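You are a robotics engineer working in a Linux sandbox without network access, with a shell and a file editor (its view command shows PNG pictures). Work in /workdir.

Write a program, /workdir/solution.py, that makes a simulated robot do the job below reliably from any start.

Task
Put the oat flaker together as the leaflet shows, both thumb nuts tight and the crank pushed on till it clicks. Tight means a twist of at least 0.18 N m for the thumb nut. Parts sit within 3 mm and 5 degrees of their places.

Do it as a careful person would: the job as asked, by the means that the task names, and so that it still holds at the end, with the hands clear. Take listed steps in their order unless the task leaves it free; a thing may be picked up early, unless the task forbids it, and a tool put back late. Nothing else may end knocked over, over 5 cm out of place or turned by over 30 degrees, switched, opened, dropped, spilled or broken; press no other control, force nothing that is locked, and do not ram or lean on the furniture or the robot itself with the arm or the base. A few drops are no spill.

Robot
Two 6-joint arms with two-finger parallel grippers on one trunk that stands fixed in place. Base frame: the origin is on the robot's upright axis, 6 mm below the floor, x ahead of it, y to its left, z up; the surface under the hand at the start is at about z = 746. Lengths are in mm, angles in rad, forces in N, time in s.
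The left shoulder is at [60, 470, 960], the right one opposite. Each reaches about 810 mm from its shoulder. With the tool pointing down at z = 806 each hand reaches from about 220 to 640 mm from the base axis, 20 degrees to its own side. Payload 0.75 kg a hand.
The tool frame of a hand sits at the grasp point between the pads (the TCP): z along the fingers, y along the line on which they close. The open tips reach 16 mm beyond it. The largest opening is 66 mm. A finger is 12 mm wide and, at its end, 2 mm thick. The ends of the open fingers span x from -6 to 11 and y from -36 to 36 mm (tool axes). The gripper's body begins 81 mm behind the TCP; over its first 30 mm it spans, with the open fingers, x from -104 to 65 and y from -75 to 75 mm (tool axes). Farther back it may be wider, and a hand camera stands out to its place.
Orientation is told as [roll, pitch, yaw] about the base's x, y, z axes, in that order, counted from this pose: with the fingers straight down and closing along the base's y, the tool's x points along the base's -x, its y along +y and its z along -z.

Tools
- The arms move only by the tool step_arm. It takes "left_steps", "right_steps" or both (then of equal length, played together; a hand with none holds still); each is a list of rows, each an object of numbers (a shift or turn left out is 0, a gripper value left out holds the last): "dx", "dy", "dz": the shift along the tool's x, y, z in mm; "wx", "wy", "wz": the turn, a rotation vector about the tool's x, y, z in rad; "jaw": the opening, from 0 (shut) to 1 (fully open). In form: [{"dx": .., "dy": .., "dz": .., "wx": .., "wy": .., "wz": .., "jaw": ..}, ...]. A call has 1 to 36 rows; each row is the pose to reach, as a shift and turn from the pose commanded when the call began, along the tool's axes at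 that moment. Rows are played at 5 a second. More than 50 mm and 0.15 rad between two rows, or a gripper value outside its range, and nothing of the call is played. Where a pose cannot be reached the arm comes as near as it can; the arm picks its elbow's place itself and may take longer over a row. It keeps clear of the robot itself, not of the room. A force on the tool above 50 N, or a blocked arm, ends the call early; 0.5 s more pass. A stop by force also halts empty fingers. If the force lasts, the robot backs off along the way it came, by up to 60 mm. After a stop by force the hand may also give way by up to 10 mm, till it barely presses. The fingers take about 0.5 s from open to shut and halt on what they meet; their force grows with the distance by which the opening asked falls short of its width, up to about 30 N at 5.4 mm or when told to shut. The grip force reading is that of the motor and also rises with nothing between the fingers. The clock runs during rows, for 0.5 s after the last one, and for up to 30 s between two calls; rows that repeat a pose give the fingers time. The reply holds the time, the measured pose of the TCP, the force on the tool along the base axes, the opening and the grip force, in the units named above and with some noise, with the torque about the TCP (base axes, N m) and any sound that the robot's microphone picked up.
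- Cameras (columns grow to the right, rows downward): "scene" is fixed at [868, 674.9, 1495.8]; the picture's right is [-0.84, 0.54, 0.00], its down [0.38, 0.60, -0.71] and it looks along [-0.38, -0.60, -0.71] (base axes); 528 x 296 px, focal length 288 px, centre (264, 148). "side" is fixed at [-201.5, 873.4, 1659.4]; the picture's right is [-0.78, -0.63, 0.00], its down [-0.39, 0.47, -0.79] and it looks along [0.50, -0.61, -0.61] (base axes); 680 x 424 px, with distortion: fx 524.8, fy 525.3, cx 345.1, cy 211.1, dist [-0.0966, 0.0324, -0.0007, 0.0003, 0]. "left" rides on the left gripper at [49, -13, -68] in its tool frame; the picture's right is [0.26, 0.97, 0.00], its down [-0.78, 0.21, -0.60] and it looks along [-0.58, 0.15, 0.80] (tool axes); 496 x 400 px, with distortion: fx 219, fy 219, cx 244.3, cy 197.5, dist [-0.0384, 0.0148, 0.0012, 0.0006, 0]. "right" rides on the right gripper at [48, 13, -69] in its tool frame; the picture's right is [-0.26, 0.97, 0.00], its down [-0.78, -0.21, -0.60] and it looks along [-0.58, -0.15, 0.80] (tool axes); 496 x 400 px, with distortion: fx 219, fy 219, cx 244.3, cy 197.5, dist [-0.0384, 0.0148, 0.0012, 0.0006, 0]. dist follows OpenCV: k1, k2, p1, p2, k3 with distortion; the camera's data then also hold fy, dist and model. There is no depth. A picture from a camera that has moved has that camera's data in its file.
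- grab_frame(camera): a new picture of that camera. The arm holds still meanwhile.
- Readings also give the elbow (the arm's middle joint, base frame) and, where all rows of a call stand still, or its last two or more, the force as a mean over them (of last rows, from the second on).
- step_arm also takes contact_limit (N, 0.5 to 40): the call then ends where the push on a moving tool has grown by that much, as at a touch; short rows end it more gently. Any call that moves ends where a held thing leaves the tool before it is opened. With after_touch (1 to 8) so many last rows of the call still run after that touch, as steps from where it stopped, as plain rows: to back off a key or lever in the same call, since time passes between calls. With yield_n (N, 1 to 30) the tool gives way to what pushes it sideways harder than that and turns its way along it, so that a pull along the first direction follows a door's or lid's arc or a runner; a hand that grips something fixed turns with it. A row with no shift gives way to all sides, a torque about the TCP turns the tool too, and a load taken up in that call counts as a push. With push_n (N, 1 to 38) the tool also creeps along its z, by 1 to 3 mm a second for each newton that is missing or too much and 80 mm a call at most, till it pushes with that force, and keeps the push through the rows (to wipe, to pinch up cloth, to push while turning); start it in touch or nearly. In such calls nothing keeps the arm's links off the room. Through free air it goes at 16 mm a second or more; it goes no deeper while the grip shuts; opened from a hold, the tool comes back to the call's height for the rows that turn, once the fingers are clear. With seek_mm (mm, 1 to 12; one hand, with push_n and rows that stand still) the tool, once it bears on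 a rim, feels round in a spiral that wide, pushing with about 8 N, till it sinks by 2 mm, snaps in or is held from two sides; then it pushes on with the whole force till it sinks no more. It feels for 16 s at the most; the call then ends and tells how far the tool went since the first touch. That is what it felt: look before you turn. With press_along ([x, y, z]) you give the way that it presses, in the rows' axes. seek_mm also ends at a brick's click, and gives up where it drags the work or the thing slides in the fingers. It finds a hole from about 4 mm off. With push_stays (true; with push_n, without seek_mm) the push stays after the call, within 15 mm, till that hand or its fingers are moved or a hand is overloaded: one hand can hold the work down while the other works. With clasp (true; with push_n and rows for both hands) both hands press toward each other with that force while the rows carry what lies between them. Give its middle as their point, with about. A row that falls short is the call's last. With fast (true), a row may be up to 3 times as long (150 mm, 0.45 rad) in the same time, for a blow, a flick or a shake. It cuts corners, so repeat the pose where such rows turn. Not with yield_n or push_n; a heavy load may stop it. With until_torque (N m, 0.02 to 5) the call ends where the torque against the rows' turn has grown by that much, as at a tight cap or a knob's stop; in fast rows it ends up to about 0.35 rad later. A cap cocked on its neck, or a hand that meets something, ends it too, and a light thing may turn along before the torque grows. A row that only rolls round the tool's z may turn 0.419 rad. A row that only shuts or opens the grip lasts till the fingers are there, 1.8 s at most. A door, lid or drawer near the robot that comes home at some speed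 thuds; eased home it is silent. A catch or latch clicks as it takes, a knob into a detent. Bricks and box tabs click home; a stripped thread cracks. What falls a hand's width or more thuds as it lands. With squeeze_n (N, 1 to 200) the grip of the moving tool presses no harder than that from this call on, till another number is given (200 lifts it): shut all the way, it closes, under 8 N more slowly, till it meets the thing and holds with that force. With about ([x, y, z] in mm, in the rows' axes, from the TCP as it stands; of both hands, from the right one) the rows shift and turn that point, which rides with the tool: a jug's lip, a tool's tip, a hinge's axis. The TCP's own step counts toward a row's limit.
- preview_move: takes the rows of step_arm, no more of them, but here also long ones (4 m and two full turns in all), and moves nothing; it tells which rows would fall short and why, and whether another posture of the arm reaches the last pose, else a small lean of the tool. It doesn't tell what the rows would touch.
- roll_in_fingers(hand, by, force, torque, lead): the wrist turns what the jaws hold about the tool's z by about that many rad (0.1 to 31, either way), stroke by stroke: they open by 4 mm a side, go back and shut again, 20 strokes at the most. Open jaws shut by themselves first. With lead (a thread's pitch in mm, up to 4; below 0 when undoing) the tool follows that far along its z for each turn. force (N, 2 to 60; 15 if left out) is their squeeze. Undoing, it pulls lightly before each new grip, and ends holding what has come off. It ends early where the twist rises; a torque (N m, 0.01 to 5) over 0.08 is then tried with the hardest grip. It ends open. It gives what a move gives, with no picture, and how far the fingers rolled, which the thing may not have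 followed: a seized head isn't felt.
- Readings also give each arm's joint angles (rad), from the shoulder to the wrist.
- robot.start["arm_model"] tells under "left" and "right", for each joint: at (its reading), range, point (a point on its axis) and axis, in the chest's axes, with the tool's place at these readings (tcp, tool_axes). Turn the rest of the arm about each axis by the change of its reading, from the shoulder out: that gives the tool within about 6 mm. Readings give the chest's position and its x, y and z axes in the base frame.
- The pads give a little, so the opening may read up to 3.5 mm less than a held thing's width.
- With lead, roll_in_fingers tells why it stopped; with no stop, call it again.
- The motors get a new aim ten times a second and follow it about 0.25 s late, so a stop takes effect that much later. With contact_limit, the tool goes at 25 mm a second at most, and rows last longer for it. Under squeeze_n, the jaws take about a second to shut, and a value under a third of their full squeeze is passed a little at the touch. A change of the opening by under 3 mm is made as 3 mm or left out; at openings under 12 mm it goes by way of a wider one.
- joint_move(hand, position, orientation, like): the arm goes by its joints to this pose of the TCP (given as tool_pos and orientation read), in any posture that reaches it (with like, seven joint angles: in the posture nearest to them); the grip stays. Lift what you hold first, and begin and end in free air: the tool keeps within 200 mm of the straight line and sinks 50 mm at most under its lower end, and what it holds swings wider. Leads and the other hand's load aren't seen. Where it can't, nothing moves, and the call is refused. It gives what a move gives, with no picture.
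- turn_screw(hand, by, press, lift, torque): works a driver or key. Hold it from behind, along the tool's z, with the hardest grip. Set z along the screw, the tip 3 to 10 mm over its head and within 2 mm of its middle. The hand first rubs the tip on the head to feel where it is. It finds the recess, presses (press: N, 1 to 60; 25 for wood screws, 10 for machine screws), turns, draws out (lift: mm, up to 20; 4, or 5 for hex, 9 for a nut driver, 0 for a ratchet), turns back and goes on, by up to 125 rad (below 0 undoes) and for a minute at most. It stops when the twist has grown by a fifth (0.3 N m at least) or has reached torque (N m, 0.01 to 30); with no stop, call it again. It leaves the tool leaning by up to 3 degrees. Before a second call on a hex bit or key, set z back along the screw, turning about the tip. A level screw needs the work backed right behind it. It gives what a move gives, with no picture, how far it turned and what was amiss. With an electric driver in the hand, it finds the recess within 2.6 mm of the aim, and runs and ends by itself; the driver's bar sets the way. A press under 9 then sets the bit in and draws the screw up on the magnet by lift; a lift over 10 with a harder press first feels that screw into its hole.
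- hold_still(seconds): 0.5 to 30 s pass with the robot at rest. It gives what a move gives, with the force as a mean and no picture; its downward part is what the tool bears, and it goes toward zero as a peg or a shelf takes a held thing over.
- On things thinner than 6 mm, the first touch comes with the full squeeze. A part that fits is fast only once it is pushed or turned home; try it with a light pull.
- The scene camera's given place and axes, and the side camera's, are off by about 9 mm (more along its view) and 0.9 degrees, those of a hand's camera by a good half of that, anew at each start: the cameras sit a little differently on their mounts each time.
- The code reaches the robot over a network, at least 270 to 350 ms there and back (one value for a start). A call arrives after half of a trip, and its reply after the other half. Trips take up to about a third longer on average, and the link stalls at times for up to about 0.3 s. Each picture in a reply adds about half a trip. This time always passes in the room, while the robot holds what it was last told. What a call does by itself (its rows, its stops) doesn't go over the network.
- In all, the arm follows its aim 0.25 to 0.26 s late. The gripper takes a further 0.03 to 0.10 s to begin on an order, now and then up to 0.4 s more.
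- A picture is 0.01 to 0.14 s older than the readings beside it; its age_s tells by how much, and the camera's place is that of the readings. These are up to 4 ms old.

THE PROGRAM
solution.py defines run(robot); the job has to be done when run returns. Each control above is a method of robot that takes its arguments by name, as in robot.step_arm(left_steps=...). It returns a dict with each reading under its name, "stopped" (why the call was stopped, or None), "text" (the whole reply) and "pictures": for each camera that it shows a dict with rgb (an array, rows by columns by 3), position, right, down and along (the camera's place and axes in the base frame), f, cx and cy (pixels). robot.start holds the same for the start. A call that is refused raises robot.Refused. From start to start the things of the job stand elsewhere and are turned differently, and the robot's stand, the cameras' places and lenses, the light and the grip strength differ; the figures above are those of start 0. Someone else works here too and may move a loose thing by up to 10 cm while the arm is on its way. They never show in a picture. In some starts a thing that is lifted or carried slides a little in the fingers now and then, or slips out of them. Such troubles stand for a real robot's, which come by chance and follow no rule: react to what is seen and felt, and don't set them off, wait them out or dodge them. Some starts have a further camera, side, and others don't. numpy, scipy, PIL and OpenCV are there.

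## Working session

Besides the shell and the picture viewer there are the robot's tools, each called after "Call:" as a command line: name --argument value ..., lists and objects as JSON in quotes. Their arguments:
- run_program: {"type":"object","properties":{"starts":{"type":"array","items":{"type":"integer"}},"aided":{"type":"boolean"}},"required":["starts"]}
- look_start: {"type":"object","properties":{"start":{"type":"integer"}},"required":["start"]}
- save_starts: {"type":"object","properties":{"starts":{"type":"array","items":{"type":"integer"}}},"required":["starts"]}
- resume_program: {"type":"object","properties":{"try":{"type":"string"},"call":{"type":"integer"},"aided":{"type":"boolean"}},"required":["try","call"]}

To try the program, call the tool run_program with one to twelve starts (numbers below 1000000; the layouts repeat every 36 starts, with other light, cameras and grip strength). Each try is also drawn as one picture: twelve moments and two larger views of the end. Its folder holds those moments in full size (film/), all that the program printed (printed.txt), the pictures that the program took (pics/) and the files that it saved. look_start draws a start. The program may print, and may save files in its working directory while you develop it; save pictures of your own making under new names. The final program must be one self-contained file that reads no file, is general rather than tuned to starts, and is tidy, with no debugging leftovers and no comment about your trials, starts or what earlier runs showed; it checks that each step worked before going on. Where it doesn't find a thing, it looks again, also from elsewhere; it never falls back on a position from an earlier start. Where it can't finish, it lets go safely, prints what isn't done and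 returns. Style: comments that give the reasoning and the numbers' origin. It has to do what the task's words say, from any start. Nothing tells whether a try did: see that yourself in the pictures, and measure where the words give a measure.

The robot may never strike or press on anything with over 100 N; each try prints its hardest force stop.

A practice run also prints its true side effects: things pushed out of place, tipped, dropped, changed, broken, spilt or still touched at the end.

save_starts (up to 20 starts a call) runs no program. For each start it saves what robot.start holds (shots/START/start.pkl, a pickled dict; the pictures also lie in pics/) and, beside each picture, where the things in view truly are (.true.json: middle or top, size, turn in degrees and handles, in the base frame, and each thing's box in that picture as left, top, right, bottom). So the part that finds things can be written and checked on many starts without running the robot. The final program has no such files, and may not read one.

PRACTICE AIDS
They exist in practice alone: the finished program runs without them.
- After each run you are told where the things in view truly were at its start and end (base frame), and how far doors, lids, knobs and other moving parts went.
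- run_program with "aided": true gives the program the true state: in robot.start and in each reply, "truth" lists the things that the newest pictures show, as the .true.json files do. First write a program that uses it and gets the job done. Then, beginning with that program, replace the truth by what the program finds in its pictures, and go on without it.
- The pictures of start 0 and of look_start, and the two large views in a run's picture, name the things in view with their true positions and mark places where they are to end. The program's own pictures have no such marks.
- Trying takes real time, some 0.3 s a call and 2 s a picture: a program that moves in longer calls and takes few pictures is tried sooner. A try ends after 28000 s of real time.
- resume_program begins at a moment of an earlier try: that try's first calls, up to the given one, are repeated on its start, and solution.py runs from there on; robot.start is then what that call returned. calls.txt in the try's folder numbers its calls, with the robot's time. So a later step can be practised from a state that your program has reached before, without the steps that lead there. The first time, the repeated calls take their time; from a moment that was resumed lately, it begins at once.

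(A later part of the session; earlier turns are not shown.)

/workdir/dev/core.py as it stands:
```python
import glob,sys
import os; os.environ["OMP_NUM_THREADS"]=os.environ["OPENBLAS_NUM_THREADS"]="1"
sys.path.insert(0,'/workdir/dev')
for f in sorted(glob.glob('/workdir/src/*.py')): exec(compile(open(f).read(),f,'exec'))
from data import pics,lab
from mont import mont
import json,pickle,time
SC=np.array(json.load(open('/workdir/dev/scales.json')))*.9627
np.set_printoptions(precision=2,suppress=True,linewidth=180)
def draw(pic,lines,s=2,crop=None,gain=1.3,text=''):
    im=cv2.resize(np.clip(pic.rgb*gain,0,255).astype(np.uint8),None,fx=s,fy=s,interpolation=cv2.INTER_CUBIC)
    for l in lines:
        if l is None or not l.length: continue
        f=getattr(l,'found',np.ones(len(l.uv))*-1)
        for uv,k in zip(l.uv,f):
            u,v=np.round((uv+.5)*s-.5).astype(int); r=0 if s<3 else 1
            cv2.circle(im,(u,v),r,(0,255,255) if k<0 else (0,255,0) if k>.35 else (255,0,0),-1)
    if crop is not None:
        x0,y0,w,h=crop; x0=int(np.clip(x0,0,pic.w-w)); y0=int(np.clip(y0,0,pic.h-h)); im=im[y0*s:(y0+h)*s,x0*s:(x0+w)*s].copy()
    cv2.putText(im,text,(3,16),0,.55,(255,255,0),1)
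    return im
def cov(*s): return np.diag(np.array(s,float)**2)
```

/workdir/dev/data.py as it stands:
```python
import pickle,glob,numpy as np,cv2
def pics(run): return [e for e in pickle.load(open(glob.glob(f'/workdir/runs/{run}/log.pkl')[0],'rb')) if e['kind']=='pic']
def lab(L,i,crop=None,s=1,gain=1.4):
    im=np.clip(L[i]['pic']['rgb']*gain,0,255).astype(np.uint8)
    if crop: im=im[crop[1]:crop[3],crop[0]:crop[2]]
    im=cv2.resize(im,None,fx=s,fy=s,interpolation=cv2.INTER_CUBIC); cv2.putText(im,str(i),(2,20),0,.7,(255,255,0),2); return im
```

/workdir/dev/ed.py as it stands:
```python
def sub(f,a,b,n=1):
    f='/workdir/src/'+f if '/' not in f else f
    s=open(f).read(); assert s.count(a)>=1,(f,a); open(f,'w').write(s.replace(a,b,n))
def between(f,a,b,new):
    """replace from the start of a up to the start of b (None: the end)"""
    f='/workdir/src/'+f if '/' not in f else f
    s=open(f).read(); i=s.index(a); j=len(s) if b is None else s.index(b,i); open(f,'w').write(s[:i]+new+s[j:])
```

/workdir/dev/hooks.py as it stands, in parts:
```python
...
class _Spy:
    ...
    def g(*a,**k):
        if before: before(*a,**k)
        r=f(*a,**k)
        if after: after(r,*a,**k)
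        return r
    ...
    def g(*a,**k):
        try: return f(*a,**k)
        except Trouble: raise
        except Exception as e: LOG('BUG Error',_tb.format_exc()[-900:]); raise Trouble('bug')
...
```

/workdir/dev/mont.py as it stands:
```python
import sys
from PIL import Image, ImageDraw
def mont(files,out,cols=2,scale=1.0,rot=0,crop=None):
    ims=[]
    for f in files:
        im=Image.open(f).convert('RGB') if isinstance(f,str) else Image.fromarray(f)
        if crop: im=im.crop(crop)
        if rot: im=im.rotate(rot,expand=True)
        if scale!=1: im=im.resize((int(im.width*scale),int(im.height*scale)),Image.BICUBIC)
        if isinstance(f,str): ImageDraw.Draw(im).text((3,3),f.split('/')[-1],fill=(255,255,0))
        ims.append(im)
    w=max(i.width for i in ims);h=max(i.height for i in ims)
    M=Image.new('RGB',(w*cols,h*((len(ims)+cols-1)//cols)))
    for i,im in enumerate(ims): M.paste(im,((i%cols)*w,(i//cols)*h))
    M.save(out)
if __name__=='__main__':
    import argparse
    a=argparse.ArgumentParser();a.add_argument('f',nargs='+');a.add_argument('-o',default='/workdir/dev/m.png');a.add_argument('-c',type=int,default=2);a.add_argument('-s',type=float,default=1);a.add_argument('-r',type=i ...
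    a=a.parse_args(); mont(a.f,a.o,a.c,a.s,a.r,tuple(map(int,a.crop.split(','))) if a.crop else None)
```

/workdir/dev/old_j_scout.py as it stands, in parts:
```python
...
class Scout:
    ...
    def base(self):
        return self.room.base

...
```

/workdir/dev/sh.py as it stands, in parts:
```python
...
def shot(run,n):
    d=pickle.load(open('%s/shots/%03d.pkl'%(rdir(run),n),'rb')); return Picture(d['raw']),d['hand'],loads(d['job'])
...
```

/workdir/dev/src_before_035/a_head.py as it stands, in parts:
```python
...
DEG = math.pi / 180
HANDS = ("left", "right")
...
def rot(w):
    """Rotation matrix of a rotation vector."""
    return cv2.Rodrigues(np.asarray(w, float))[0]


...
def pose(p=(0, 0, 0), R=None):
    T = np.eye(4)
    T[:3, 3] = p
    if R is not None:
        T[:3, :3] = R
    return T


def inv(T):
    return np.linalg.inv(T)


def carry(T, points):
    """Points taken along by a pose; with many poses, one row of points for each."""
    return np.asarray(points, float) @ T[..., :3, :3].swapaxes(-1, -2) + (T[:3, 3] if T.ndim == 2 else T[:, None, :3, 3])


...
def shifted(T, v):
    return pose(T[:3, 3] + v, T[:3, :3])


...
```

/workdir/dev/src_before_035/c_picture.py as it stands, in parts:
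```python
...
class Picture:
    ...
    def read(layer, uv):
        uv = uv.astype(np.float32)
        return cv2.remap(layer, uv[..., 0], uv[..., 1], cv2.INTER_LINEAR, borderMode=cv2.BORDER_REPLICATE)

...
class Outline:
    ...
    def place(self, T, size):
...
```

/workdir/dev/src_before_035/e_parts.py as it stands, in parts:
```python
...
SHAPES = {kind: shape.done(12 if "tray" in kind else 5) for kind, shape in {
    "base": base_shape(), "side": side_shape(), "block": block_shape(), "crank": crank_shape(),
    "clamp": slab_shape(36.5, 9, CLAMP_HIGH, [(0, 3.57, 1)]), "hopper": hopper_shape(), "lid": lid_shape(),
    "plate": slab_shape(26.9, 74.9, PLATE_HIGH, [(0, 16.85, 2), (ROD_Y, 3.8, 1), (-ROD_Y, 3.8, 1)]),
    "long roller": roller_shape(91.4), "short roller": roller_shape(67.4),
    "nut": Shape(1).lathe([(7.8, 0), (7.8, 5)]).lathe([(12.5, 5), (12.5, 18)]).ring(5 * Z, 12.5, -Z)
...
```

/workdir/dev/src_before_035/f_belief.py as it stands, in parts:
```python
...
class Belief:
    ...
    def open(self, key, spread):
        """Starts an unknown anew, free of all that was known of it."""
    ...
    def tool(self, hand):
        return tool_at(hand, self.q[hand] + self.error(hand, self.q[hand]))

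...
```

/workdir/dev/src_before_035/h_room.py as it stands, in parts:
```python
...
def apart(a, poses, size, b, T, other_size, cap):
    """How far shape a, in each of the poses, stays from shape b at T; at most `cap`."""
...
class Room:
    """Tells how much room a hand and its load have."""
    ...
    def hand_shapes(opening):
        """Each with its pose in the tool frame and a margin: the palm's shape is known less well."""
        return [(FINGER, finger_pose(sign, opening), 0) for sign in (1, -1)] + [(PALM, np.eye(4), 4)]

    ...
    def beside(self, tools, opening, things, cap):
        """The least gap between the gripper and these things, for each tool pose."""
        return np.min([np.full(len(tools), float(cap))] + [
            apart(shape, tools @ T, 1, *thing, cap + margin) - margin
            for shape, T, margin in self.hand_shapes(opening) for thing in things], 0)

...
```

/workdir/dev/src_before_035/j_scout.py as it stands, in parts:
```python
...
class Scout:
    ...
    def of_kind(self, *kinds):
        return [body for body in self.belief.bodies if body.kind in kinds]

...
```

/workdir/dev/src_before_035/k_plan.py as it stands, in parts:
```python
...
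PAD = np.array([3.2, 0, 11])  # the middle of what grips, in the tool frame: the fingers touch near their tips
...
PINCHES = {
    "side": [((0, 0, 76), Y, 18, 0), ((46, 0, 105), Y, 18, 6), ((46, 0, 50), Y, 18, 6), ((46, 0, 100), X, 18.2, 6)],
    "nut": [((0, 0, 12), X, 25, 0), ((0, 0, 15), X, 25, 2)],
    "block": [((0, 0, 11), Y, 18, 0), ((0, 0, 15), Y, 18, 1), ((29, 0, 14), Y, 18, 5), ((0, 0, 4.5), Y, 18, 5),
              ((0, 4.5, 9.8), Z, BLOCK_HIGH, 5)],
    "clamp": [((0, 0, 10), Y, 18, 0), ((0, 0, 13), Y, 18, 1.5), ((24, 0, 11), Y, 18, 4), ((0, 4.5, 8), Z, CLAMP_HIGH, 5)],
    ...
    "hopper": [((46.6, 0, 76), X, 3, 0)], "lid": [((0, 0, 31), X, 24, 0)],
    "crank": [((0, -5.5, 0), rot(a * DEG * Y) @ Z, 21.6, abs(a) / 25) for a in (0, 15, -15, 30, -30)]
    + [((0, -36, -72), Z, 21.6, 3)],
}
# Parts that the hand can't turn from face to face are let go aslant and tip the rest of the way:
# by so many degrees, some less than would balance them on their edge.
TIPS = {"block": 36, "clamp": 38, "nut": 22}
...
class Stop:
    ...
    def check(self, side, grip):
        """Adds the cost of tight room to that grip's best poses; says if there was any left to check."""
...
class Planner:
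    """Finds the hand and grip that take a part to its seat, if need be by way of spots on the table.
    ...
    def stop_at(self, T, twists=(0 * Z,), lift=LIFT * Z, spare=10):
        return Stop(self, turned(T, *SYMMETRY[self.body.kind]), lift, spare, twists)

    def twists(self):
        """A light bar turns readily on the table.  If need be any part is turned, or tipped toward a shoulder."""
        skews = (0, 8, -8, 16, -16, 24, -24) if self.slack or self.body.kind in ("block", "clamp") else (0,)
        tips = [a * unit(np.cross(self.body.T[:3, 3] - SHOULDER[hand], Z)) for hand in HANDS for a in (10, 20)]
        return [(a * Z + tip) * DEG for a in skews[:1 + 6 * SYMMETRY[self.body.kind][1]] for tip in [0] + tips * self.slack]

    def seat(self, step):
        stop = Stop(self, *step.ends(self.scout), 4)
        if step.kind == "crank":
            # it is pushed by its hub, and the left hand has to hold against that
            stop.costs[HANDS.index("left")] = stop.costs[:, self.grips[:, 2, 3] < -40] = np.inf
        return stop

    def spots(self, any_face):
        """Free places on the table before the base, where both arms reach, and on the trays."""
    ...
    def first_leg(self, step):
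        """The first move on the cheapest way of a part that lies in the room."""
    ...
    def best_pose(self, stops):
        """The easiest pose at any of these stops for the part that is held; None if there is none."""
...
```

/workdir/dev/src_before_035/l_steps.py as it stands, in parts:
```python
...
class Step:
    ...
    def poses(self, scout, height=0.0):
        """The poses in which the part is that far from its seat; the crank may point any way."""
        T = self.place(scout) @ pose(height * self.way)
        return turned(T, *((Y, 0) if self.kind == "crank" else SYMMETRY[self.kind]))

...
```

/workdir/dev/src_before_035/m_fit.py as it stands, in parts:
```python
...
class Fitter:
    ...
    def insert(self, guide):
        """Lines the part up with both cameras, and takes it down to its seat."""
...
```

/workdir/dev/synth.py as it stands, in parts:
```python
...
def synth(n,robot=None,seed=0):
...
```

```bash
cd /workdir && for r in runs/033_start* runs/032_start*; do if grep -q "PRESS" $r/log.txt; then echo "== $r $(grep -m1 '^ *[0-9]* *[0-9.]* size' $r/log.txt | awk '{print $4}')"; grep -E "PRESS|thud|TAKE crank|VERIFY crank True|TROUBLE.*crank|PULL" $r/log.txt | sed -E 's/ +/ /g; s/^ ?[0-9]+ [0-9.]+ //; s/TAKE crank right cost//; s/PRESS //; s/False//' | cut -c1-70 | head -22 | tr '\n' ';'; echo; fi; done; cat dev/src_before_034/o_crank.py | sed -n '/def squeeze/,$p'; sed -n '/def crank_shape/,/^def hopper/p' src/e_parts.py; grep -n "roller" src/e_parts.py | head -5
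```

```text
== runs/033_start0 0.95
 0.6 tilt 20 w 20.5 spot None;8 1.31 20.10;11 0.61 20.10;VERIFY crank True up 1.2 aside 2.0 angle 0.8;
== runs/033_start14 0.92
 7.4 tilt 6 w 19.9 spot [233. -51. 741.]; 1.4 tilt 22 w 19.9 spot None;8 1.54 20.00;11 1.34 20.00;14 0.84 20.00;VERIFY crank True up 2.4 aside 3.1 angle 0.9;
== runs/033_start20 0.98
 0.6 tilt 16 w 21.1 spot None;8 0.98 20.60;11 0.68 20.60;14 -0.47 20.60;VERIFY crank True up 0.4 aside 2.5 angle 1.5;
== runs/033_start22 0.99
 6.7 tilt 14 w 21.3 spot [ 403. -413. 751.]; 0.3 tilt 22 w 21.3 spot None;8 1.20 21.20;11 0.53 21.20;VERIFY crank True up 1.0 aside 2.2 angle 0.5;
== runs/033_start28 0.97
TEXT step_arm heard: thud | hardest press of base, trunk or arm so far; 0.6 tilt 22 w 21.0 spot None;TROUBLE the crank has left the fingers; 0.5 tilt 11 w 21.0 spot None;8 2.91 20.80;11 2.70 20.80;14 2.68 20.80;17 2.71 20.80;20 2.81 20.80;23 2.70 20.80;26 2.83 20.80;29 2.79 20.80;32 2.70 20.80;32 2.81 20.80;PULL 13.12;TROUBLE the crank doesn't click; 0.3 tilt 23 w 21.0 spot None;8 2.68 20.80;11 2.60 20.80;14 1.33 20.80;17 1.09 20.80;20 1.27 20.80;
== runs/033_start29 0.99
 6.5 tilt 1 w 21.3 spot [ 249. -226. 743.]; 0.7 tilt 23 w 21.3 spot None;8 1.75 21.30;11 1.32 21.30;14 1.14 21.30;17 1.33 21.30;20 1.32 21.30;23 1.30 21.30;26 1.07 21.30;VERIFY crank True up 1.9 aside 3.1 angle 0.1;
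== runs/033_start3 0.94
 0.4 tilt 22 w 20.3 spot None;8 1.51 19.90;11 1.36 19.90;14 1.28 19.90;17 1.28 19.90;20 1.26 19.90;23 1.16 19.90;26 1.18 19.90;29 1.31 19.90;32 1.03 19.90;32 0.88 19.90;PULL 12.42;TROUBLE the crank doesn't click; 0.4 tilt 23 w 20.3 spot None;8 2.16 19.90;11 0.97 19.90;VERIFY crank True up 1.1 aside 2.3 angle 0.7;
    def squeeze(self, forces):
        """Presses along the shaft with one force for each row.  The aims lead in the joints, as the arms yield there."""
        moves = {}
        for arm, T in self.stands.items():
            q = joints_for(arm.hand, T)
            rest, per_newton = arm.aims_for([q])[0][0], self.YIELD * (self.axis @ jacobian(arm.hand, q)[:3]) / 1000
            moves[arm] = [rest + per_newton * (force if arm is self.arm else -force - self.LEAD) for force in forces]
        list(moves)[-1].play(moves, fast=True)

    @property
    def clicked(self):
        return "snap" in self.arm.heard or "click" in self.arm.heard

    def run(self):
        guide, arm = self.guide, self.arm
        self.brace()
        arm.heard = ""
        guide.enter(guide.mouth)
        guide.push(END_PLAY + 1)
        # in short pulses, as an arm that stays far behind its aim for 0.6 s counts as blocked
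        for force in (8, 11, 14, 17, 20, 23, 26, 29, 32, 32):
            if not self.clicked:
                self.stands[arm] = pose(arm.tool[:3, 3] + 1.5 * self.axis, guide.tool(0)[:3, :3])
                with contextlib.suppress(Stopped):
                    self.squeeze([5, force, force, 4, 1])
                LOG('PRESS', force, guide.reached, arm.width)
        self.other.slide(shifted(self.other.tool, 25 * self.axis), 6, free=False)
        self.other.park()
        self.scout.belief.jolt(self.scout.flaker, (2, 2, .1, .001, .001, .02))
        guide.fitter.check_load(arm)
        if not self.clicked:
            guide.push(END_PLAY + 12)  # a light pull, in case the click wasn't heard
            LOG('PULL', guide.reached)
            if guide.reached > END_PLAY + 2:
                raise Trouble("the crank doesn't click")
        # back to the middle of the roller's play
        for beyond in np.arange(0, 12, 1.5):
            if guide.reached > .4:
                guide.push(-beyond)
        LOG('SEAT', 'crank', 'height %.1f' % guide.reached)


def crank_shape():
    """The origin is at the mouth of the hub."""
    s = Shape(1.2).lathe([(10.8, -24), (10.8, 0)], axis=Y).ring(0 * Y, 10.8, Y).ring(-24 * Y, 10.8, -Y)
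    s.prism([(-6.8, -79.6), (6.8, -79.6), (6.8, -10), (-6.8, -10)], X, Z, 19.4, 23.8)
    s.box((-6.8, 6.8), (-23.8, -19.4), (-79.6, 0)).ring(0 * Y, 5.3, Y, hole=1)
    return s.lathe([(10.8, -65), (10.8, -25)], -72 * Z, Y).ring(-72 * Z - 65.6 * Y, 9.8, -Y)


def hopper_shape():
53:def roller_shape(right_end):
92:    "long roller": roller_shape(91.4), "short roller": roller_shape(67.4),
103:        "long roller": .3, "short roller": .3, "crank": .1, "hopper": .15, "lid": .07}
108:            "brush": (Z, 0), "hopper": (Z, 0), "lid": (Z, 0), "long roller": (Y, 0), "short roller": (Y, 0),grep: runs/032_start2/log.txt: No such file or directory
```

```bash
cd /workdir && for r in 033_start3 033_start28; do echo == $r; awk '/TAKE crank/{f=1} f' runs/$r/log.txt | grep -E "BRACE|load |ENTRY|PRESS (8|11|32)|PULL|TRUTH|PIC|TEXT|TAKE" | sed -E 's/ +/ /g; s/doubt.*//' | cut -c1-110 | awk '/BRACE/{g=1} g' | head -34; done
```

```text
== 033_start3
 822 2140.5 BRACE [ 4.17 3.14 -1.37] [ 0.02 -0.97 -0.26]
 824 2141.9 PIC 185 right
 824 2141.9 TRUTH crank [515.0, -235.0, 841.0] yaw 0.00 tilt 90 [830.0, 852.0]
 824 2141.9 load [-1.82 0.16 13.03] 
 829 2154.5 ENTRY crank 0 depth 2.2/3.7/8.1 of 10.0
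 831 2158.4 PRESS 8 1.51 19.90
 832 2160.3 PRESS 11 1.36 19.90
 835 2165.5 TEXT step_arm stopped in row 5 (left hand): the arm was blocked (hand on something outside); the c
 836 2167.2 TEXT step_arm stopped in row 5 (left hand): the arm was blocked (hand on something outside); the c
 837 2168.8 TEXT step_arm stopped in row 4 (left hand): the arm was blocked (hand on something outside); the c
 838 2170.3 TEXT step_arm stopped in row 4 (left hand): the arm was blocked (hand on something outside); the c
 839 2171.9 TEXT step_arm stopped in row 4 (left hand): the arm was blocked (hand on something outside); the c
 839 2171.9 PRESS 32 1.03 19.90
 840 2173.5 TEXT step_arm stopped in row 4 (left hand): the arm was blocked (hand on something outside); the c
 840 2173.5 PRESS 32 0.88 19.90
 844 2183.4 PIC 186 right
 844 2183.4 TRUTH crank [516.0, -215.0, 840.0] yaw 1.00 tilt 90 [829.0, 851.0]
 844 2183.4 load [-1.75 0.2 12.97] 
 845 2187.0 PULL 12.42
 850 2201.2 PIC 187 right
 850 2201.2 TRUTH crank [353.0, -12.0, 770.0] yaw -30.00 tilt 89 [759.0, 782.0]
 850 2201.2 load [-1.65 0.21 12.84] 
 857 2213.7 PIC 188 right
 857 2213.7 TRUTH crank [356.0, -14.0, 741.0] yaw -29.00 tilt 90 [730.0, 751.0]
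 857 2213.7 TAKE crank right cost 0.4 tilt 23 w 20.3 spot None
 860 2216.8 PIC 189 right
 860 2216.8 TRUTH crank [356.0, -14.0, 741.0] yaw -29.00 tilt 90 [730.0, 751.0]
 862 2219.9 PIC 190 right
 862 2219.9 TRUTH crank [356.0, -14.0, 741.0] yaw -29.00 tilt 90 [730.0, 751.0]
 866 2227.0 PIC 191 right
 866 2227.0 TRUTH crank [354.0, -16.0, 782.0] yaw -29.00 tilt 89 [771.0, 793.0]
 866 2227.0 load [-1.71 0.04 14.14] 
 869 2242.1 PIC 192 left
 869 2242.1 TRUTH crank [515.0, -241.0, 840.0] yaw 1.00 tilt 89 [828.0, 851.0]
== 033_start28
 824 2219.1 BRACE [-0.75 2.73 -2.27] [ 0.04 -0.97 -0.26]
 825 2220.8 TEXT step_arm hardest press of base, trunk or arm so far: 37 N
 826 2220.8 PIC 180 right
 826 2220.8 TRUTH crank [507.0, -128.0, 851.0] yaw 2.00 tilt 90 [840.0, 862.0]
 826 2220.8 load [-1. 0.25 11.86] 
 827 2222.8 TEXT step_arm hardest press of base, trunk or arm so far: 37 N
 828 2224.1 TEXT step_arm hardest press of base, trunk or arm so far: 37 N
 829 2226.6 TEXT step_arm hardest press of base, trunk or arm so far: 37 N
 830 2229.9 TEXT step_arm hardest press of base, trunk or arm so far: 37 N
 831 2232.2 TEXT step_arm hardest press of base, trunk or arm so far: 37 N
 831 2232.2 ENTRY crank 0 depth 1.2/4.1/9.3 of 10.0
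 832 2234.2 TEXT step_arm hardest press of base, trunk or arm so far: 37 N
 833 2236.1 TEXT step_arm hardest press of base, trunk or arm so far: 37 N
 833 2236.1 PRESS 8 2.91 20.80
 834 2238.0 TEXT step_arm hardest press of base, trunk or arm so far: 37 N
 834 2238.0 PRESS 11 2.70 20.80
 835 2239.9 TEXT step_arm hardest press of base, trunk or arm so far: 37 N
 836 2241.8 TEXT step_arm hardest press of base, trunk or arm so far: 37 N
 837 2243.5 TEXT step_arm hardest press of base, trunk or arm so far: 37 N | stopped in row 5 (left hand): the
 838 2245.2 TEXT step_arm hardest press of base, trunk or arm so far: 37 N | stopped in row 5 (left hand): the
 839 2246.9 TEXT step_arm hardest press of base, trunk or arm so far: 37 N | stopped in row 4 (left hand): the
 840 2248.6 TEXT step_arm hardest press of base, trunk or arm so far: 37 N | stopped in row 4 (left hand): the
 841 2250.2 TEXT step_arm hardest press of base, trunk or arm so far: 37 N | stopped in row 4 (left hand): the
 841 2250.2 PRESS 32 2.70 20.80
 842 2251.8 TEXT step_arm hardest press of base, trunk or arm so far: 37 N | stopped in row 4 (left hand): the
 842 2251.8 PRESS 32 2.81 20.80
 843 2254.2 TEXT step_arm hardest press of base, trunk or arm so far: 37 N
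 844 2260.2 TEXT step_arm hardest press of base, trunk or arm so far: 37 N
 845 2261.4 TEXT joint_move hardest press of base, trunk or arm so far: 37 N
 846 2261.4 PIC 181 right
 846 2261.4 TRUTH crank [505.0, -107.0, 851.0] yaw 3.00 tilt 90 [839.0, 863.0]
 846 2261.4 load [-0.93 0.28 12.04] 
 847 2264.9 TEXT step_arm hardest press of base, trunk or arm so far: 37 N
 847 2264.9 PULL 13.12
```

```bash
cd /workdir && ls runs/033_start3 runs/033_start3/pics | head -20; for r in 033_start3 033_start28; do echo == $r; awk '/TAKE crank/{f=1} f' runs/$r/log.txt | grep -v "TEXT step_arm hardest press of base, trunk or arm so far: 37 N$" | grep -E "BRACE|ENTRY|PRESS|TRUTH|snap|SEAT" | sed -E 's/ +/ /g; s/doubt.*//' | cut -c1-110 | tail -12; done
```

```text
runs/033_start3:
calls.txt
cp
film
film.png
joints.txt
log.txt
pics
printed.txt
shots
solution.py

runs/033_start3/pics:
000_left.json
000_left.png
000_right.json
000_right.png
000_scene.json
000_scene.png
000_side.json
== 033_start3
 880 2261.4 PRESS 11 0.97 19.90
 883 2270.5 TRUTH crank [516.0, -215.0, 841.0] yaw 1.00 tilt 90 [830.0, 852.0]
 883 2270.5 SEAT crank height 0.1
 886 2275.7 TRUTH crank [483.0, -215.0, 807.0] yaw 6.00 tilt 90 [762.0, 851.0]
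 889 2285.8 TRUTH flaker brush [440.0, 256.0, 789.0] yaw -98.00 tilt 0 [735.0, 844.0]
 891 2288.9 TRUTH flaker brush [440.0, 256.0, 789.0] yaw -98.00 tilt 0 [735.0, 844.0]
 895 2295.9 TRUTH flaker brush [442.0, 255.0, 836.0] yaw -98.00 tilt 1 [781.0, 891.0]
 899 2310.0 TRUTH flaker brush [446.0, -33.0, 832.0] yaw 99.00 tilt 2 [777.0, 887.0]
 900 2310.0 TRUTH flaker brush [446.0, -33.0, 832.0] yaw 99.00 tilt 2 [777.0, 887.0]
 903 2316.7 ENTRY brush 0 depth 4.7/4.7/11.5 of 10.0
 905 2324.8 SEAT brush height 1.3
 908 2329.7 TRUTH flaker brush [448.0, -34.0, 807.0] yaw 98.00 tilt 0 [753.0, 862.0]
== 033_start28
1149 2925.3 PRESS 17 -1.28 20.80
1152 2933.7 TRUTH crank [508.0, -105.0, 852.0] yaw 4.00 tilt 90 [841.0, 864.0]
1160 2952.2 SEAT crank height 1.0
1163 2957.1 TRUTH crank [476.0, -107.0, 817.0] yaw 7.00 tilt 90 [771.0, 863.0]
1166 2969.5 TRUTH flaker brush [423.0, 326.0, 799.0] yaw -87.00 tilt 0 [742.0, 856.0]
1168 2972.9 TRUTH flaker brush [423.0, 326.0, 799.0] yaw -87.00 tilt 0 [742.0, 856.0]
1172 2980.4 TRUTH flaker brush [420.0, 329.0, 843.0] yaw -87.00 tilt 0 [787.0, 900.0]
1176 2993.4 TRUTH flaker brush [423.0, 80.0, 842.0] yaw 7.00 tilt 2 [785.0, 899.0]
1177 2993.4 TRUTH flaker brush [423.0, 80.0, 842.0] yaw 7.00 tilt 2 [785.0, 899.0]
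1183 3006.4 ENTRY brush 0 depth 2.9/6.2/8.9 of 10.0
1185 3014.1 SEAT brush height 3.8
1188 3019.1 TRUTH flaker brush [427.0, 79.0, 817.0] yaw 8.00 tilt 0 [761.0, 874.0]
```

```bash
cd /workdir && sed -n 1,30p src/e_parts.py; sed -n 84,94p src/e_parts.py; sed -n 60,113p src/h_room.py; cd dev; cat > t38.py <<'E'
from sh import *
import re
core.LOG=lambda *a:None
for run in sys.argv[1:]:
    L=open('/workdir/runs/%s/log.txt'%run).read().split('\n'); armed=None
    for l in L:
        if ' PRESS ' in l: armed=l.split()[3]
        if armed and ' PIC ' in l:
            n=int(l.split()[3]); pic,hand,job=shot(run,n); B=job.belief; arm=job.arms['right']; T=arm.tool[None]
            out=sorted((round(float(job.room.beside(T,arm.width,[(b.shape,b.T,B.size)],30)[0]),1),b.kind) for b in job.scout.flaker if b.kind!='long roller')
            U=inv(job.scout.base.T)@T[0]
            print(run,n,'F',armed,out[:3],U[:3,3]/B.size,U[:3,2],U[:3,0]); armed=None
E
python t38.py 033_start{0,3,14,20,22,28,29}
```

```text
# ---------------------------------------------------------------- the kit and the hand

# The kit's sizes were measured in close pictures and are given for its largest make; all parts
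# share one factor, which is estimated.  Each part's frame is as in the finished flaker: x away
# from the robot, z up, the origin under its middle.
ROD_Y, ROD_TOP = 56.0, 142.9
SADDLE, BLOCK_HIGH, CLAMP_HIGH, PLATE_HIGH = 85.5, 19.6, 16.0, 14.0
SEAT_X, SEAT_FLOOR, SHAFT = 17.5, 9.0, 4.9
SOCKET = np.array([-52., 84, 0])
BASE, BASE_HIGH = np.array([75, 100]), 24.0
TRAY, TRAY_FLOOR = np.array([163, 138]), 5.0


def mirrored(half):
    return half + [(-u, v) for u, v in half[::-1]]


def base_shape():
    s = Shape(2).prism(oblong(*BASE), X, Y, -17.8, 0).box((-75, 75), (-100, 100), (-BASE_HIGH, 0))
    for y in (ROD_Y, -ROD_Y):
        groove = [np.array([u, v + y, 0]) for u, v in oblong(55.7, 9.77)]
        for a, b in zip(groove, groove[1:] + groove[:1]):
            s.line(a, b, Z, unit(np.cross(Z, b - a)), hole=1)
        s.lathe([(2.8, 0), (2.8, ROD_TOP - 1)], y * Y).ring(y * Y + ROD_TOP * Z, 2.1)
    s.lathe([(10.3, 0), (10.3, 21.7)], SOCKET).ring(SOCKET + 21.7 * Z, 10.3).ring(SOCKET + 21.7 * Z, 7.4, hole=1)
    return s.ring(0 * Z, 26.4, hole=1)


def side_shape():
    post = [(55.2, 110), (51.6, 115.4), (40.6, 115.4), (37, 110), (37, SADDLE)]
        s.solid(np.array([x, y, 0]) + np.r_[r * circle(Z, 8), r * circle(Z, 8) + h * Z])
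    return s


SHAPES = {kind: shape.done(12 if "tray" in kind else 5) for kind, shape in {
    "base": base_shape(), "side": side_shape(), "block": block_shape(), "crank": crank_shape(),
    "clamp": slab_shape(36.5, 9, CLAMP_HIGH, [(0, 3.57, 1)]), "hopper": hopper_shape(), "lid": lid_shape(),
    "plate": slab_shape(26.9, 74.9, PLATE_HIGH, [(0, 16.85, 2), (ROD_Y, 3.8, 1), (-ROD_Y, 3.8, 1)]),
    "long roller": roller_shape(91.4), "short roller": roller_shape(67.4),
    "nut": Shape(1).lathe([(7.8, 0), (7.8, 5)]).lathe([(12.5, 5), (12.5, 18)]).ring(5 * Z, 12.5, -Z)
    .ring(18 * Z, 12.5).ring(18 * Z, 3.05, hole=1).ring(0 * Z, 7.8, -Z).ring(0 * Z, 3.05, -Z, hole=1),
        return self.frame[2, 3] - BASE_HIGH * self.belief.size

    @staticmethod
    def hand_shapes(opening):
        """Each with its pose in the tool frame and a margin: the palm's shape is known less well."""
        return [(FINGER, finger_pose(sign, opening), 0) for sign in (1, -1)] + [(PALM, np.eye(4), 4)]

    def things(self, but=()):
        """Each thing that stands in the room, as shape, pose and size."""
        found = [(b.shape, b.T, self.belief.size) for b in self.belief.bodies if b not in but and not b.hand]
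        if self.frame is not None:
            found.append((FURNITURE, shifted(self.frame, BASE_HIGH * (1 - self.belief.size) * Z), 1))
        return found + [(DECK, np.eye(4), 1)]

    def beside(self, tools, opening, things, cap):
        """The least gap between the gripper and these things, for each tool pose."""
        return np.min([np.full(len(tools), float(cap))] + [
            apart(shape, tools @ T, 1, *thing, cap + margin) - margin
            for shape, T, margin in self.hand_shapes(opening) for thing in things], 0)

    def leeway(self, hand, tools, opening):
        """Above 0 for each true tool pose that the robot, going by its readings, will take to be clear of itself."""
        deck, result, q = self.things()[-1:], np.full(len(tools), 99.0), joints_for(hand, tools)
        near = (self.beside(tools, opening, deck, 60) < 60) & np.isfinite(q).all(1)
        if near.any():
            read = np.array([tool_at(hand, true - self.belief.error(hand, true)) for true in q[near]])
            result[near] = 3 * (self.beside(read, opening, deck, 60) - self.shyness)
        return result

    def clearance(self, hand, tools, opening, load=None, but=(), cap=20, alone=False):
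        """The least gap about the whole arm and its load, for each tool pose; alone: with the other arm parked."""
        belief, tools, things = self.belief, np.reshape(tools, (-1, 4, 4)), self.things(but)
        there = PARKED[OTHER[hand]] if alone else belief.tool(OTHER[hand])
        # the other hand's place is less sure than that of the things, and it sways
        neighbours = [(shape, there @ T, 1) for shape, T, _ in self.hand_shapes(belief.jaws[OTHER[hand]])]
        gaps = [self.beside(tools, opening, things, cap), self.beside(tools, opening, neighbours, cap + 12) - 12]
        if load:
            gaps += [apart(load.shape, tools @ load.T, belief.size, *thing, cap) for thing in things + neighbours]
        own, others = forearm(hand, tools), forearm(OTHER[hand], there[None])[0]
        hands = carry(tools, HAND_POINTS)
        for a, b, thick in ((own, others, 2 * LIMB), (hands, others, LIMB), (own, carry(there, HAND_POINTS), LIMB)):
            gaps.append(np.linalg.norm(a[:, :, None] - b, axis=-1).min((1, 2)) - thick - 25)
        gaps += [shape.nearest(carry(inv(T), own) / size, LIMB + cap) - LIMB for shape, T, size in things]
        gaps.append(self.leeway(hand, tools, opening))
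        if self.unseen and self.frame is not None:
            gaps.append(hands[..., 2].min(1) - self.table - self.unseen)
        return np.nan_to_num(np.min(gaps, 0), nan=-99)

    def free(self, shape, T, but=(), cap=20):
        """The gap about a part at T, lifted a little off what it stands on."""
        return min(apart(shape, shifted(T, 3 * Z)[None], self.belief.size, *thing, cap)[0]
                   for thing in self.things(but) if thing[0] is not FURNITURE)


033_start0 236 F 11 [(0.2, 'plate'), (6.9, 'nut'), (8.7, 'block')] [-19.07 -82.49 105.78] [ 0.28  0.36 -0.89] [ 0.11 -0.93 -0.35]
033_start3 186 F 32 [(0.7, 'plate'), (8.7, 'nut'), (8.9, 'lid')] [-16.86 -84.06 106.58] [-0.01  0.37 -0.93] [ 0.   -0.93 -0.37]
033_start3 194 F 11 [(1.1, 'plate'), (9.5, 'nut'), (9.5, 'side')] [-16.85 -84.44 108.31] [-0.01  0.39 -0.92] [-0.   -0.92 -0.39]
033_start14 160 F 14 [(0.4, 'plate'), (7.5, 'nut'), (8.3, 'side')] [-17.29 -83.04 107.07] [ 0.01  0.37 -0.93] [ 0.   -0.93 -0.37]
033_start20 174 F 14 [(0.7, 'plate'), (6.3, 'hopper'), (7.4, 'nut')] [-22.79 -86.6  102.77] [ 0.5   0.25 -0.83] [-0.14  0.97  0.2 ]
033_start22 202 F 11 [(0.5, 'plate'), (2.8, 'lid'), (6.6, 'nut')] [-18.52 -82.58 106.97] [ 0.06  0.33 -0.94] [ 0.01 -0.94 -0.33]
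033_start28 181 F 32 [(0.6, 'plate'), (2.6, 'lid'), (7.2, 'nut')] [-18.11 -83.75 105.53] [ 0.02  0.33 -0.94] [ 0.   -0.94 -0.33]
033_start28 189 F 32 [(1.3, 'plate'), (7.3, 'lid'), (8.8, 'nut')] [-17.49 -83.88 106.33] [-0.02  0.37 -0.93] [-0.01 -0.93 -0.37]
033_start28 197 F 32 [(1.6, 'plate'), (1.8, 'lid'), (7.4, 'nut')] [-17.68 -84.82 106.5 ] [-0.05  0.32 -0.95] [-0.02 -0.95 -0.32]
033_start28 205 F 32 [(0.6, 'plate'), (6.5, 'lid'), (7.9, 'nut')] [-17.96 -82.93 105.49] [-0.02  0.37 -0.93] [-0.01 -0.93 -0.37]
033_start28 213 F 32 [(0.8, 'plate'), (0.9, 'lid'), (6.6, 'nut')] [-16.86 -83.98 106.13] [-0.05  0.32 -0.95] [-0.02 -0.95 -0.32]
033_start28 221 F 32 [(0.6, 'plate'), (8.1, 'lid'), (8.3, 'nut')] [-15.86 -83.02 106.76] [-0.02  0.38 -0.93] [-0.01 -0.93 -0.38]
033_start28 235 F 17 [(0.1, 'plate'), (7.9, 'nut'), (8.9, 'lid')] [-17.31 -82.21 106.81] [-0.01  0.39 -0.92] [-0.01 -0.92 -0.38]
033_start29 171 F 26 [(1.8, 'plate'), (5.4, 'lid'), (9.3, 'nut')] [-17.83 -83.59 105.27] [ 0.02  0.38 -0.93] [-0.   -0.93 -0.38]
```

```bash
cd /workdir/dev && cat > t39.py <<'E'
import core; from core import *
core.LOG=lambda *a:None
exec(open('/workdir/dev/synth.py').read())
drop=float(sys.argv[1])
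for n in map(int,sys.argv[2:]):
    job=synth(n%36,None,n//36); S=job.scout; step=[s for s in job.steps if s.kind=='crank'][0]; step.drop=drop
    for s in job.steps:
        if s is step: break
        b=[b for b in S.loose if b.kind==s.kind]
        if b: b[0].T=s.poses(S)[0]; b[0].fitted=True
    body=S.of_kind('crank')[0]; t=time.time(); P=Planner(S,body); leg=P.first_leg(step); bold=''
    if not leg: leg=Planner(S,body,bold=True).first_leg(step); bold='bold'
    if not leg: print(n,'NONE'); continue
    out=''
    if leg.spot is None:
        body.T,body.hand=inv(leg.grip),'right'; job.belief.jaws['right']=leg.width; P=Planner(S,body); T=P.best_pose([P.seat(step)])@leg.grip
        out=sorted((round(float(job.room.beside(T[None],leg.width,[(b.shape,b.T,job.belief.size)],30)[0]),1),b.kind) for b in S.flaker if b.kind!='long roller')[:2],np.round((inv(S.base.T)@T)[:3,2],1)
    print(n,'%.1f'%leg.cost,bold,*out,'%.0fs'%(time.time()-t),flush=True)
E
(timeout 500 python t39.py -4 $(seq 0 17) > /tmp/a.txt 2>&1 & timeout 500 python t39.py -4 $(seq 18 35) > /tmp/b.txt 2>&1; wait); cat /tmp/a.txt /tmp/b.txt
```

```text
0 5.9  6s
1 7.5  13s
2 9.6 bold 132s
3 5.5 bold [(1.9, 'plate'), (4.8, 'block')] [ 0.   0.6 -0.8] 53s
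4 6.7  26s
5 6.7  19s
6 5.1 bold [(1.8, 'plate'), (4.6, 'block')] [ 0.   0.6 -0.8] 33s
7 6.7  15s
8 5.9 bold [(-1.1, 'plate'), (4.6, 'block')] [ 0.2  0.5 -0.8] 22s
9 6.6 bold 51s
10 5.0 bold [(1.8, 'plate'), (4.7, 'block')] [ 0.   0.6 -0.8] 23s
11 5.5 bold [(-0.5, 'plate'), (4.5, 'block')] [ 0.   0.5 -0.9] 38s
12 4.8 bold [(-0.4, 'plate'), (4.7, 'block')] [ 0.   0.5 -0.9] 35s
13 6.7  25s
18 6.7  16s
19 5.0 bold [(-0.2, 'plate'), (4.9, 'block')] [ 0.   0.5 -0.9] 26s
20 6.1 bold [(-0.2, 'plate'), (4.9, 'block')] [ 0.   0.5 -0.9] 25s
21 7.7 bold 24s
22 9.7  31s
23 6.3 bold [(-0.7, 'plate'), (-0.0, 'lid')] [ 0.2  0.4 -0.9] 68s
24 9.4  33s
25 4.3 bold [(-0.0, 'hopper'), (0.3, 'lid')] [ 0.   0.4 -0.9] 26s
26 6.7  22s
27 8.8  30s
28 8.3  15s
29 8.7  34s
30 4.8 bold [(1.9, 'plate'), (4.9, 'block')] [ 0.   0.6 -0.8] 23s
31 8.3  37s
```

```bash
cd /workdir/dev && cat > t40.py <<'E'
import core; from core import *
core.LOG=lambda *a:None
exec(open('/workdir/dev/synth.py').read())
PINCHES['crank']=[((0,y,0),rot(a*DEG*Y)@Z,21.6,abs(a)/25) for a in (0,20,-20) for y in (-5.5,-4)]
tab={}
for n in map(int,sys.argv[1:]):
    job=synth(n%36,None,n//36); S=job.scout; step=[s for s in job.steps if s.kind=='crank'][0]; step.drop=-3
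    for s in job.steps:
        if s is step: break
        b=[b for b in S.loose if b.kind==s.kind]
        if b: b[0].T=s.poses(S)[0]; b[0].fitted=True
    body=S.of_kind('crank')[0]; P=Planner(S,body); a=P.stop_at(body.T,P.twists()); g=P.seat(step)
    for i,G in enumerate(P.grips):
        lean=math.asin(G[1,2])/DEG
        if 20<lean<70 and (body.T@G)[2,2]<-.2:
            pre=a.costs[1,i].min(),g.costs[1,i].min()
            for s in (a,g):
                while s.check(1,i): pass
            key='y%.1f lean %2.0f a %3.0f cam %s'%(carry(G,PAD)[1]/job.belief.size,lean,math.asin(G[0,1]*np.sign(G[2,1]))/DEG,'out' if G[1,0]<0 else 'in ')
            tab.setdefault(key,{})[n]='%3.1f/%3.1f %3.1f/%3.1f'%(pre[0],a.costs[1,i].min(),pre[1],g.costs[1,i].min())
for k in sorted(tab): print(k,' | '.join(tab[k].get(int(n),' '*15) for n in sys.argv[1:]))
E
timeout 500 python t40.py 0 2 3 8 15 21
```

```text
y-4.0 lean 22 a -20 cam in  0.9/inf 0.6/inf | 0.8/inf 0.5/inf | 0.8/inf 0.5/inf | 0.7/inf 0.6/inf | 1.3/inf 0.5/inf | 0.7/inf 0.6/inf
y-4.0 lean 22 a -20 cam out 1.0/inf 0.6/inf | inf/inf 0.5/inf | inf/inf 0.5/inf | 1.0/inf 0.6/inf | inf/inf 0.5/inf | 0.9/inf 0.6/inf
y-4.0 lean 23 a   0 cam out 0.1/0.1 0.2/inf | 0.2/inf 0.1/inf | 0.2/0.2 0.1/inf | 0.1/0.1 0.2/inf | 0.2/0.2 0.1/inf | 0.1/inf 0.2/inf
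y-4.0 lean 30 a   0 cam out 0.3/inf 0.3/inf | 0.7/inf 0.3/inf | 0.3/0.4 0.2/inf | 0.2/0.2 0.3/inf | 0.3/0.3 0.2/1.9 | 0.2/inf 0.3/inf
y-4.0 lean 30 a -20 cam in  0.8/inf 0.7/1.2 | 0.8/inf 0.7/1.1 | 0.9/inf 0.7/1.1 | 0.8/inf 0.6/1.1 | 1.1/inf 0.6/1.1 | 0.8/inf 0.7/1.5
y-4.0 lean 30 a -20 cam out 1.6/inf 0.7/inf | 1.7/inf 0.7/2.2 | inf/inf 0.7/2.2 | 1.6/inf 0.6/inf | inf/inf 0.6/2.2 | 1.3/inf 0.7/inf
y-4.0 lean 38 a -20 cam in  1.0/inf 0.8/0.8 | 0.9/inf 0.8/0.8 |                 | 0.9/inf 0.8/0.8 |                 |                
y-4.0 lean 38 a -20 cam out inf/inf 0.8/1.4 | 1.5/inf 0.8/1.2 | inf/inf 0.8/1.1 | inf/inf 0.8/1.4 | inf/inf 0.8/1.1 | 1.7/inf 0.8/1.6
y-4.0 lean 45 a -20 cam out inf/inf 0.9/0.9 | 1.5/inf 1.0/1.0 | inf/inf 0.9/1.0 | inf/inf 0.9/0.9 | inf/inf 1.0/1.0 | 2.0/inf 0.9/1.0
y-5.5 lean 22 a -20 cam in  0.9/inf 0.6/1.9 | 0.8/inf 0.5/2.3 | 0.8/inf 0.5/2.0 | 0.7/inf 0.6/1.9 | 1.2/inf 0.5/2.1 | 0.7/inf 0.6/2.0
y-5.5 lean 22 a -20 cam out 1.0/inf 0.6/inf | inf/inf 0.5/inf | inf/inf 0.5/inf | 1.0/inf 0.6/inf | inf/inf 0.5/inf | 0.9/inf 0.6/inf
y-5.5 lean 23 a   0 cam out 0.1/0.1 0.2/inf | 0.2/inf 0.1/inf | 0.2/0.2 0.1/inf | 0.1/0.1 0.2/inf | 0.2/0.2 0.1/inf | 0.1/inf 0.2/inf
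y-5.5 lean 30 a -20 cam in  0.8/inf 0.7/0.7 | 0.8/inf 0.7/0.7 | 0.9/inf 0.7/0.7 | 0.8/inf 0.6/0.6 | 1.1/inf 0.6/0.7 | 0.8/inf 0.7/1.0
y-5.5 lean 30 a -20 cam out 1.6/inf 0.7/1.9 | 1.7/inf 0.7/1.3 | inf/inf 0.7/1.4 | 1.6/inf 0.6/1.8 | inf/inf 0.6/1.5 | 1.3/inf 0.7/2.3
y-5.5 lean 38 a -20 cam out inf/inf 0.8/0.8 | 1.6/inf 0.8/0.9 | inf/inf 0.8/0.9 | inf/inf 0.8/0.8 | inf/inf 0.8/0.9 | 1.7/inf 0.8/1.0
```

```bash
cd /workdir/dev && cat > t41.py <<'E'
import core; from core import *
core.LOG=lambda *a:None
exec(open('/workdir/dev/synth.py').read())
job=synth(15); S=job.scout; k=job.belief.size; step=[s for s in job.steps if s.kind=='crank'][0]
for s in job.steps:
    if s is step: break
    b=[b for b in S.loose if b.kind==s.kind]
    if b: b[0].T=s.poses(S)[0]; b[0].fitted=True
things=[(b.shape,b.T,k) for b in S.flaker if b.kind in('plate','hopper','lid','side','block','clamp','nut') and (inv(S.base.T)@b.T)[1,3]<1]
res=[]
for y,sh,a,lean,sign in itertools.product((-3,-4,-5.5,-7),(0,1.5,2.5),(0,10,20,-10),(22,30,37,45,52),(1,-1)):
    # part frame; the crank lies with +X up
    axis=rot(a*DEG*Y)@Z; down=rot(a*DEG*Y)@-X; z=math.cos(lean*DEG)*down+math.sin(lean*DEG)*Y
    R=np.c_[np.cross(sign*axis,z),sign*axis,z]; G=pose(np.array([0,y*k,0])-R@(PAD+sh*Z),R)
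    shapes=Room.hand_shapes(21.6*k+8)
    bar=min(apart(s,(G@T)[None],1,SHAPES['crank'],np.eye(4),k,4)[0]-m for s,T,m in shapes)
    floor=min(carry(G@T,s.hull)[:,0].min()-m for s,T,m in shapes)+10.8*k
    if bar<.3 or floor<0: continue
    out=[]
    for fw in (0,25,45):
        best=9
        for phi in (90,-90):
            T=step.place(S)@pose(R=rot(-90*DEG*Y)); T=T@pose(R=rot((-a-fw)*DEG*Y))
            hs=np.arange(4,-9,-1.); g=job.room.beside(np.array([shifted(T,-h*S.base.T[:3,1])@G for h in hs]),21.6*k,things,3)
            best=hs[np.argmax(np.r_[g[1:]<0,True])]
            break
        out.append(best)
    res.append((out[0],y,sh,a,lean,'out' if G[1,0]<0 else 'in',round(bar,1),round(floor,1),out))
for r in sorted(res)[:45]: print(*r[1:-1],np.array(r[-1]))
E
timeout 550 python t41.py
```

```text
(no output)
```

```bash
cd /workdir/dev && sed -i 's/np.eye(4),k,4)\[0\]-m/np.eye(4),k,4+m)[0]-m/' t41.py && timeout 550 python t41.py
```

```text
-5.5 2.5 -10 30 in 0.5 2.5 [-7. -5. -4.]
-3 2.5 -10 37 in 0.4 2.2 [-7. -4. -3.]
-3 2.5 -10 45 out 0.5 1.9 [-7. -4. -3.]
-5.5 1.5 -10 37 out 0.3 1.3 [-6. -4. -3.]
-5.5 2.5 -10 37 out 0.6 2.1 [-6. -4. -4.]
-7 1.5 -10 30 out 0.6 1.6 [-5. -4. -3.]
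-7 2.5 -10 30 out 0.7 2.4 [-5. -4. -4.]
-5.5 0 -10 37 out 0.4 0.1 [-5. -3. -2.]
-4 0 -10 30 in 0.6 0.3 [-5. -3. -2.]
-4 1.5 -10 30 in 0.7 1.6 [-5. -3. -2.]
-4 2.5 -10 30 in 0.8 2.5 [-5. -3. -3.]
-4 2.5 -10 37 out 1.2 2.1 [-5. -3. -3.]
-5.5 2.5 -10 30 out 1.7 2.4 [-4. -3. -2.]
-4 0 -10 37 out 1.0 0.1 [-4. -2. -1.]
-4 1.5 -10 37 out 1.0 1.3 [-4. -3. -2.]
-3 0 -10 30 in 0.9 0.3 [-4. -2. -1.]
-3 1.5 -10 30 in 1.1 1.6 [-4. -2. -1.]
-3 2.5 -10 30 in 1.4 2.5 [-4. -2. -2.]
-3 2.5 -10 37 out 1.8 2.1 [-4. -2. -2.]
-5.5 0 -10 30 out 1.2 0.3 [-3. -2. -2.]
-5.5 1.5 -10 30 out 1.5 1.6 [-3. -2. -2.]
-3 0 -10 37 out 1.3 0.1 [-3. -1.  0.]
-3 1.5 -10 37 out 1.6 1.3 [-3. -2. -1.]
-7 1.5 -10 22 out 1.9 1.9 [-2. -2. -2.]
-7 1.5 0 22 out 0.5 4.7 [-2. -2. -2.]
-7 2.5 -10 22 out 2.1 2.9 [-2. -2. -2.]
-7 2.5 0 22 out 0.6 5.6 [-2. -2. -2.]
-4 1.5 -10 30 out 2.4 1.6 [-2. -1.  0.]
-4 1.5 0 30 out 0.9 4.3 [-2. -1.  0.]
-4 2.5 -10 30 out 2.4 2.4 [-2. -1. -1.]
-4 2.5 0 30 out 1.1 5.1 [-2. -1. -1.]
-7 0 -10 22 out 1.6 0.6 [-1. -1. -1.]
-7 1.5 -10 22 in 0.4 2.0 [-1. -4. -3.]
-7 2.5 -10 22 in 0.6 2.9 [-1. -4. -4.]
-5.5 1.5 -10 22 out 3.0 1.9 [-1.  0.  0.]
-5.5 1.5 0 22 out 1.6 4.7 [-1.  0.  0.]
-5.5 2.5 -10 22 out 3.2 2.9 [-1. -1. -1.]
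-5.5 2.5 0 22 out 1.5 5.6 [-1. -1. -1.]
-4 0 -10 30 out 2.2 0.3 [-1.  0.  0.]
-4 0 0 30 out 0.6 3.0 [-1.  0.  0.]
-3 0 -10 30 out 2.9 0.3 [-1.  1.  1.]
-3 0 0 30 out 1.2 3.0 [-1.  1.  1.]
-3 1.5 -10 30 out 3.2 1.6 [-1.  0.  0.]
-3 1.5 0 30 out 1.3 4.3 [-1.  0.  0.]
-3 2.5 -10 30 out 2.9 2.4 [-1.  0.  0.]
```

```bash
cd /workdir && python - <<'E'
import sys; sys.path.insert(0,'dev')
from ed import *
between('src/k_plan.py','''    "crank": [((0, -5.5, 0)''','''}
# Parts that''','''    # a little aslant and shallow, one finger passes over the crank's arm, so that the hand can lean well outward
    "crank": [((-a / 9, y, 0), rot(a * DEG * Y) @ Z, 21.6, 0) for a in (12, -12) for y in (-6, -7.5)]
    + [((0, -5.5, 0), Z, 21.6, 0), ((0, -36, -72), Z, 21.6, 3)],
''')
between('src/k_plan.py','''            # it is pushed by its hub''','''        return stop

    def spots''','''            # the right hand pushes it by its hub, leaning away from the plate, and the left holds against that
            unfit = (self.grips[:, 2, 3] < -40) | (self.grips[:, 1, 2] < .3)
            stop.costs[HANDS.index("left")] = stop.costs[:, unfit] = np.inf
''')
E
cd dev; (timeout 280 python t39.py -3.5 $(seq 0 17) > /tmp/a.txt 2>&1 & timeout 280 python t39.py -3.5 $(seq 18 35) > /tmp/b.txt 2>&1; wait); cat /tmp/a.txt /tmp/b.txt
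```

```text
0 4.5  2s
1 4.2  [(-0.7, 'plate'), (6.6, 'nut')] [ 0.2  0.4 -0.9] 2s
2 6.9  9s
3 4.6  4s
4 4.2  3s
5 1.5  [(1.4, 'lid'), (2.1, 'hopper')] [-0.   0.4 -0.9] 0s
6 1.8  [(1.6, 'plate'), (6.2, 'block')] [-0.   0.5 -0.9] 0s
7 2.6  [(-0.4, 'plate'), (6.2, 'lid')] [-0.   0.4 -0.9] 0s
8 2.0  [(1.0, 'plate'), (6.6, 'block')] [ 0.2  0.5 -0.8] 0s
9 4.3  4s
10 1.7  [(1.6, 'plate'), (6.3, 'block')] [-0.   0.5 -0.9] 0s
11 1.6  [(1.8, 'plate'), (6.5, 'block')] [-0.   0.5 -0.9] 0s
12 5.8  5s
13 4.2  4s
14 6.5  8s
15 4.7  4s
16 2.1  [(1.5, 'plate'), (6.1, 'block')] [-0.   0.5 -0.9] 0s
17 2.4  [(-0.5, 'plate'), (7.0, 'nut')] [ 0.2  0.4 -0.9] 0s
18 2.6  [(-0.2, 'plate'), (5.1, 'lid')] [-0.   0.4 -0.9] 0s
19 2.2  [(0.7, 'plate'), (5.8, 'block')] [-0.   0.5 -0.9] 0s
20 2.2  [(1.9, 'plate'), (7.0, 'block')] [-0.   0.5 -0.9] 0s
21 5.1  2s
22 7.3  3s
23 4.6  4s
24 6.7  4s
25 1.3  [(1.9, 'plate'), (7.0, 'block')] [-0.   0.5 -0.9] 0s
26 4.0  4s
27 6.1  7s
28 4.2  3s
29 6.1  6s
30 1.7  [(1.1, 'plate'), (6.6, 'lid')] [ 0.4  0.4 -0.8] 0s
31 5.9  9s
32 7.5  4s
33 4.7  3s
34 2.5  [(1.7, 'plate'), (6.4, 'block')] [-0.   0.5 -0.9] 0s
35 1.8  [(0.9, 'lid'), (1.8, 'hopper')] [-0.   0.4 -0.9] 0s
```

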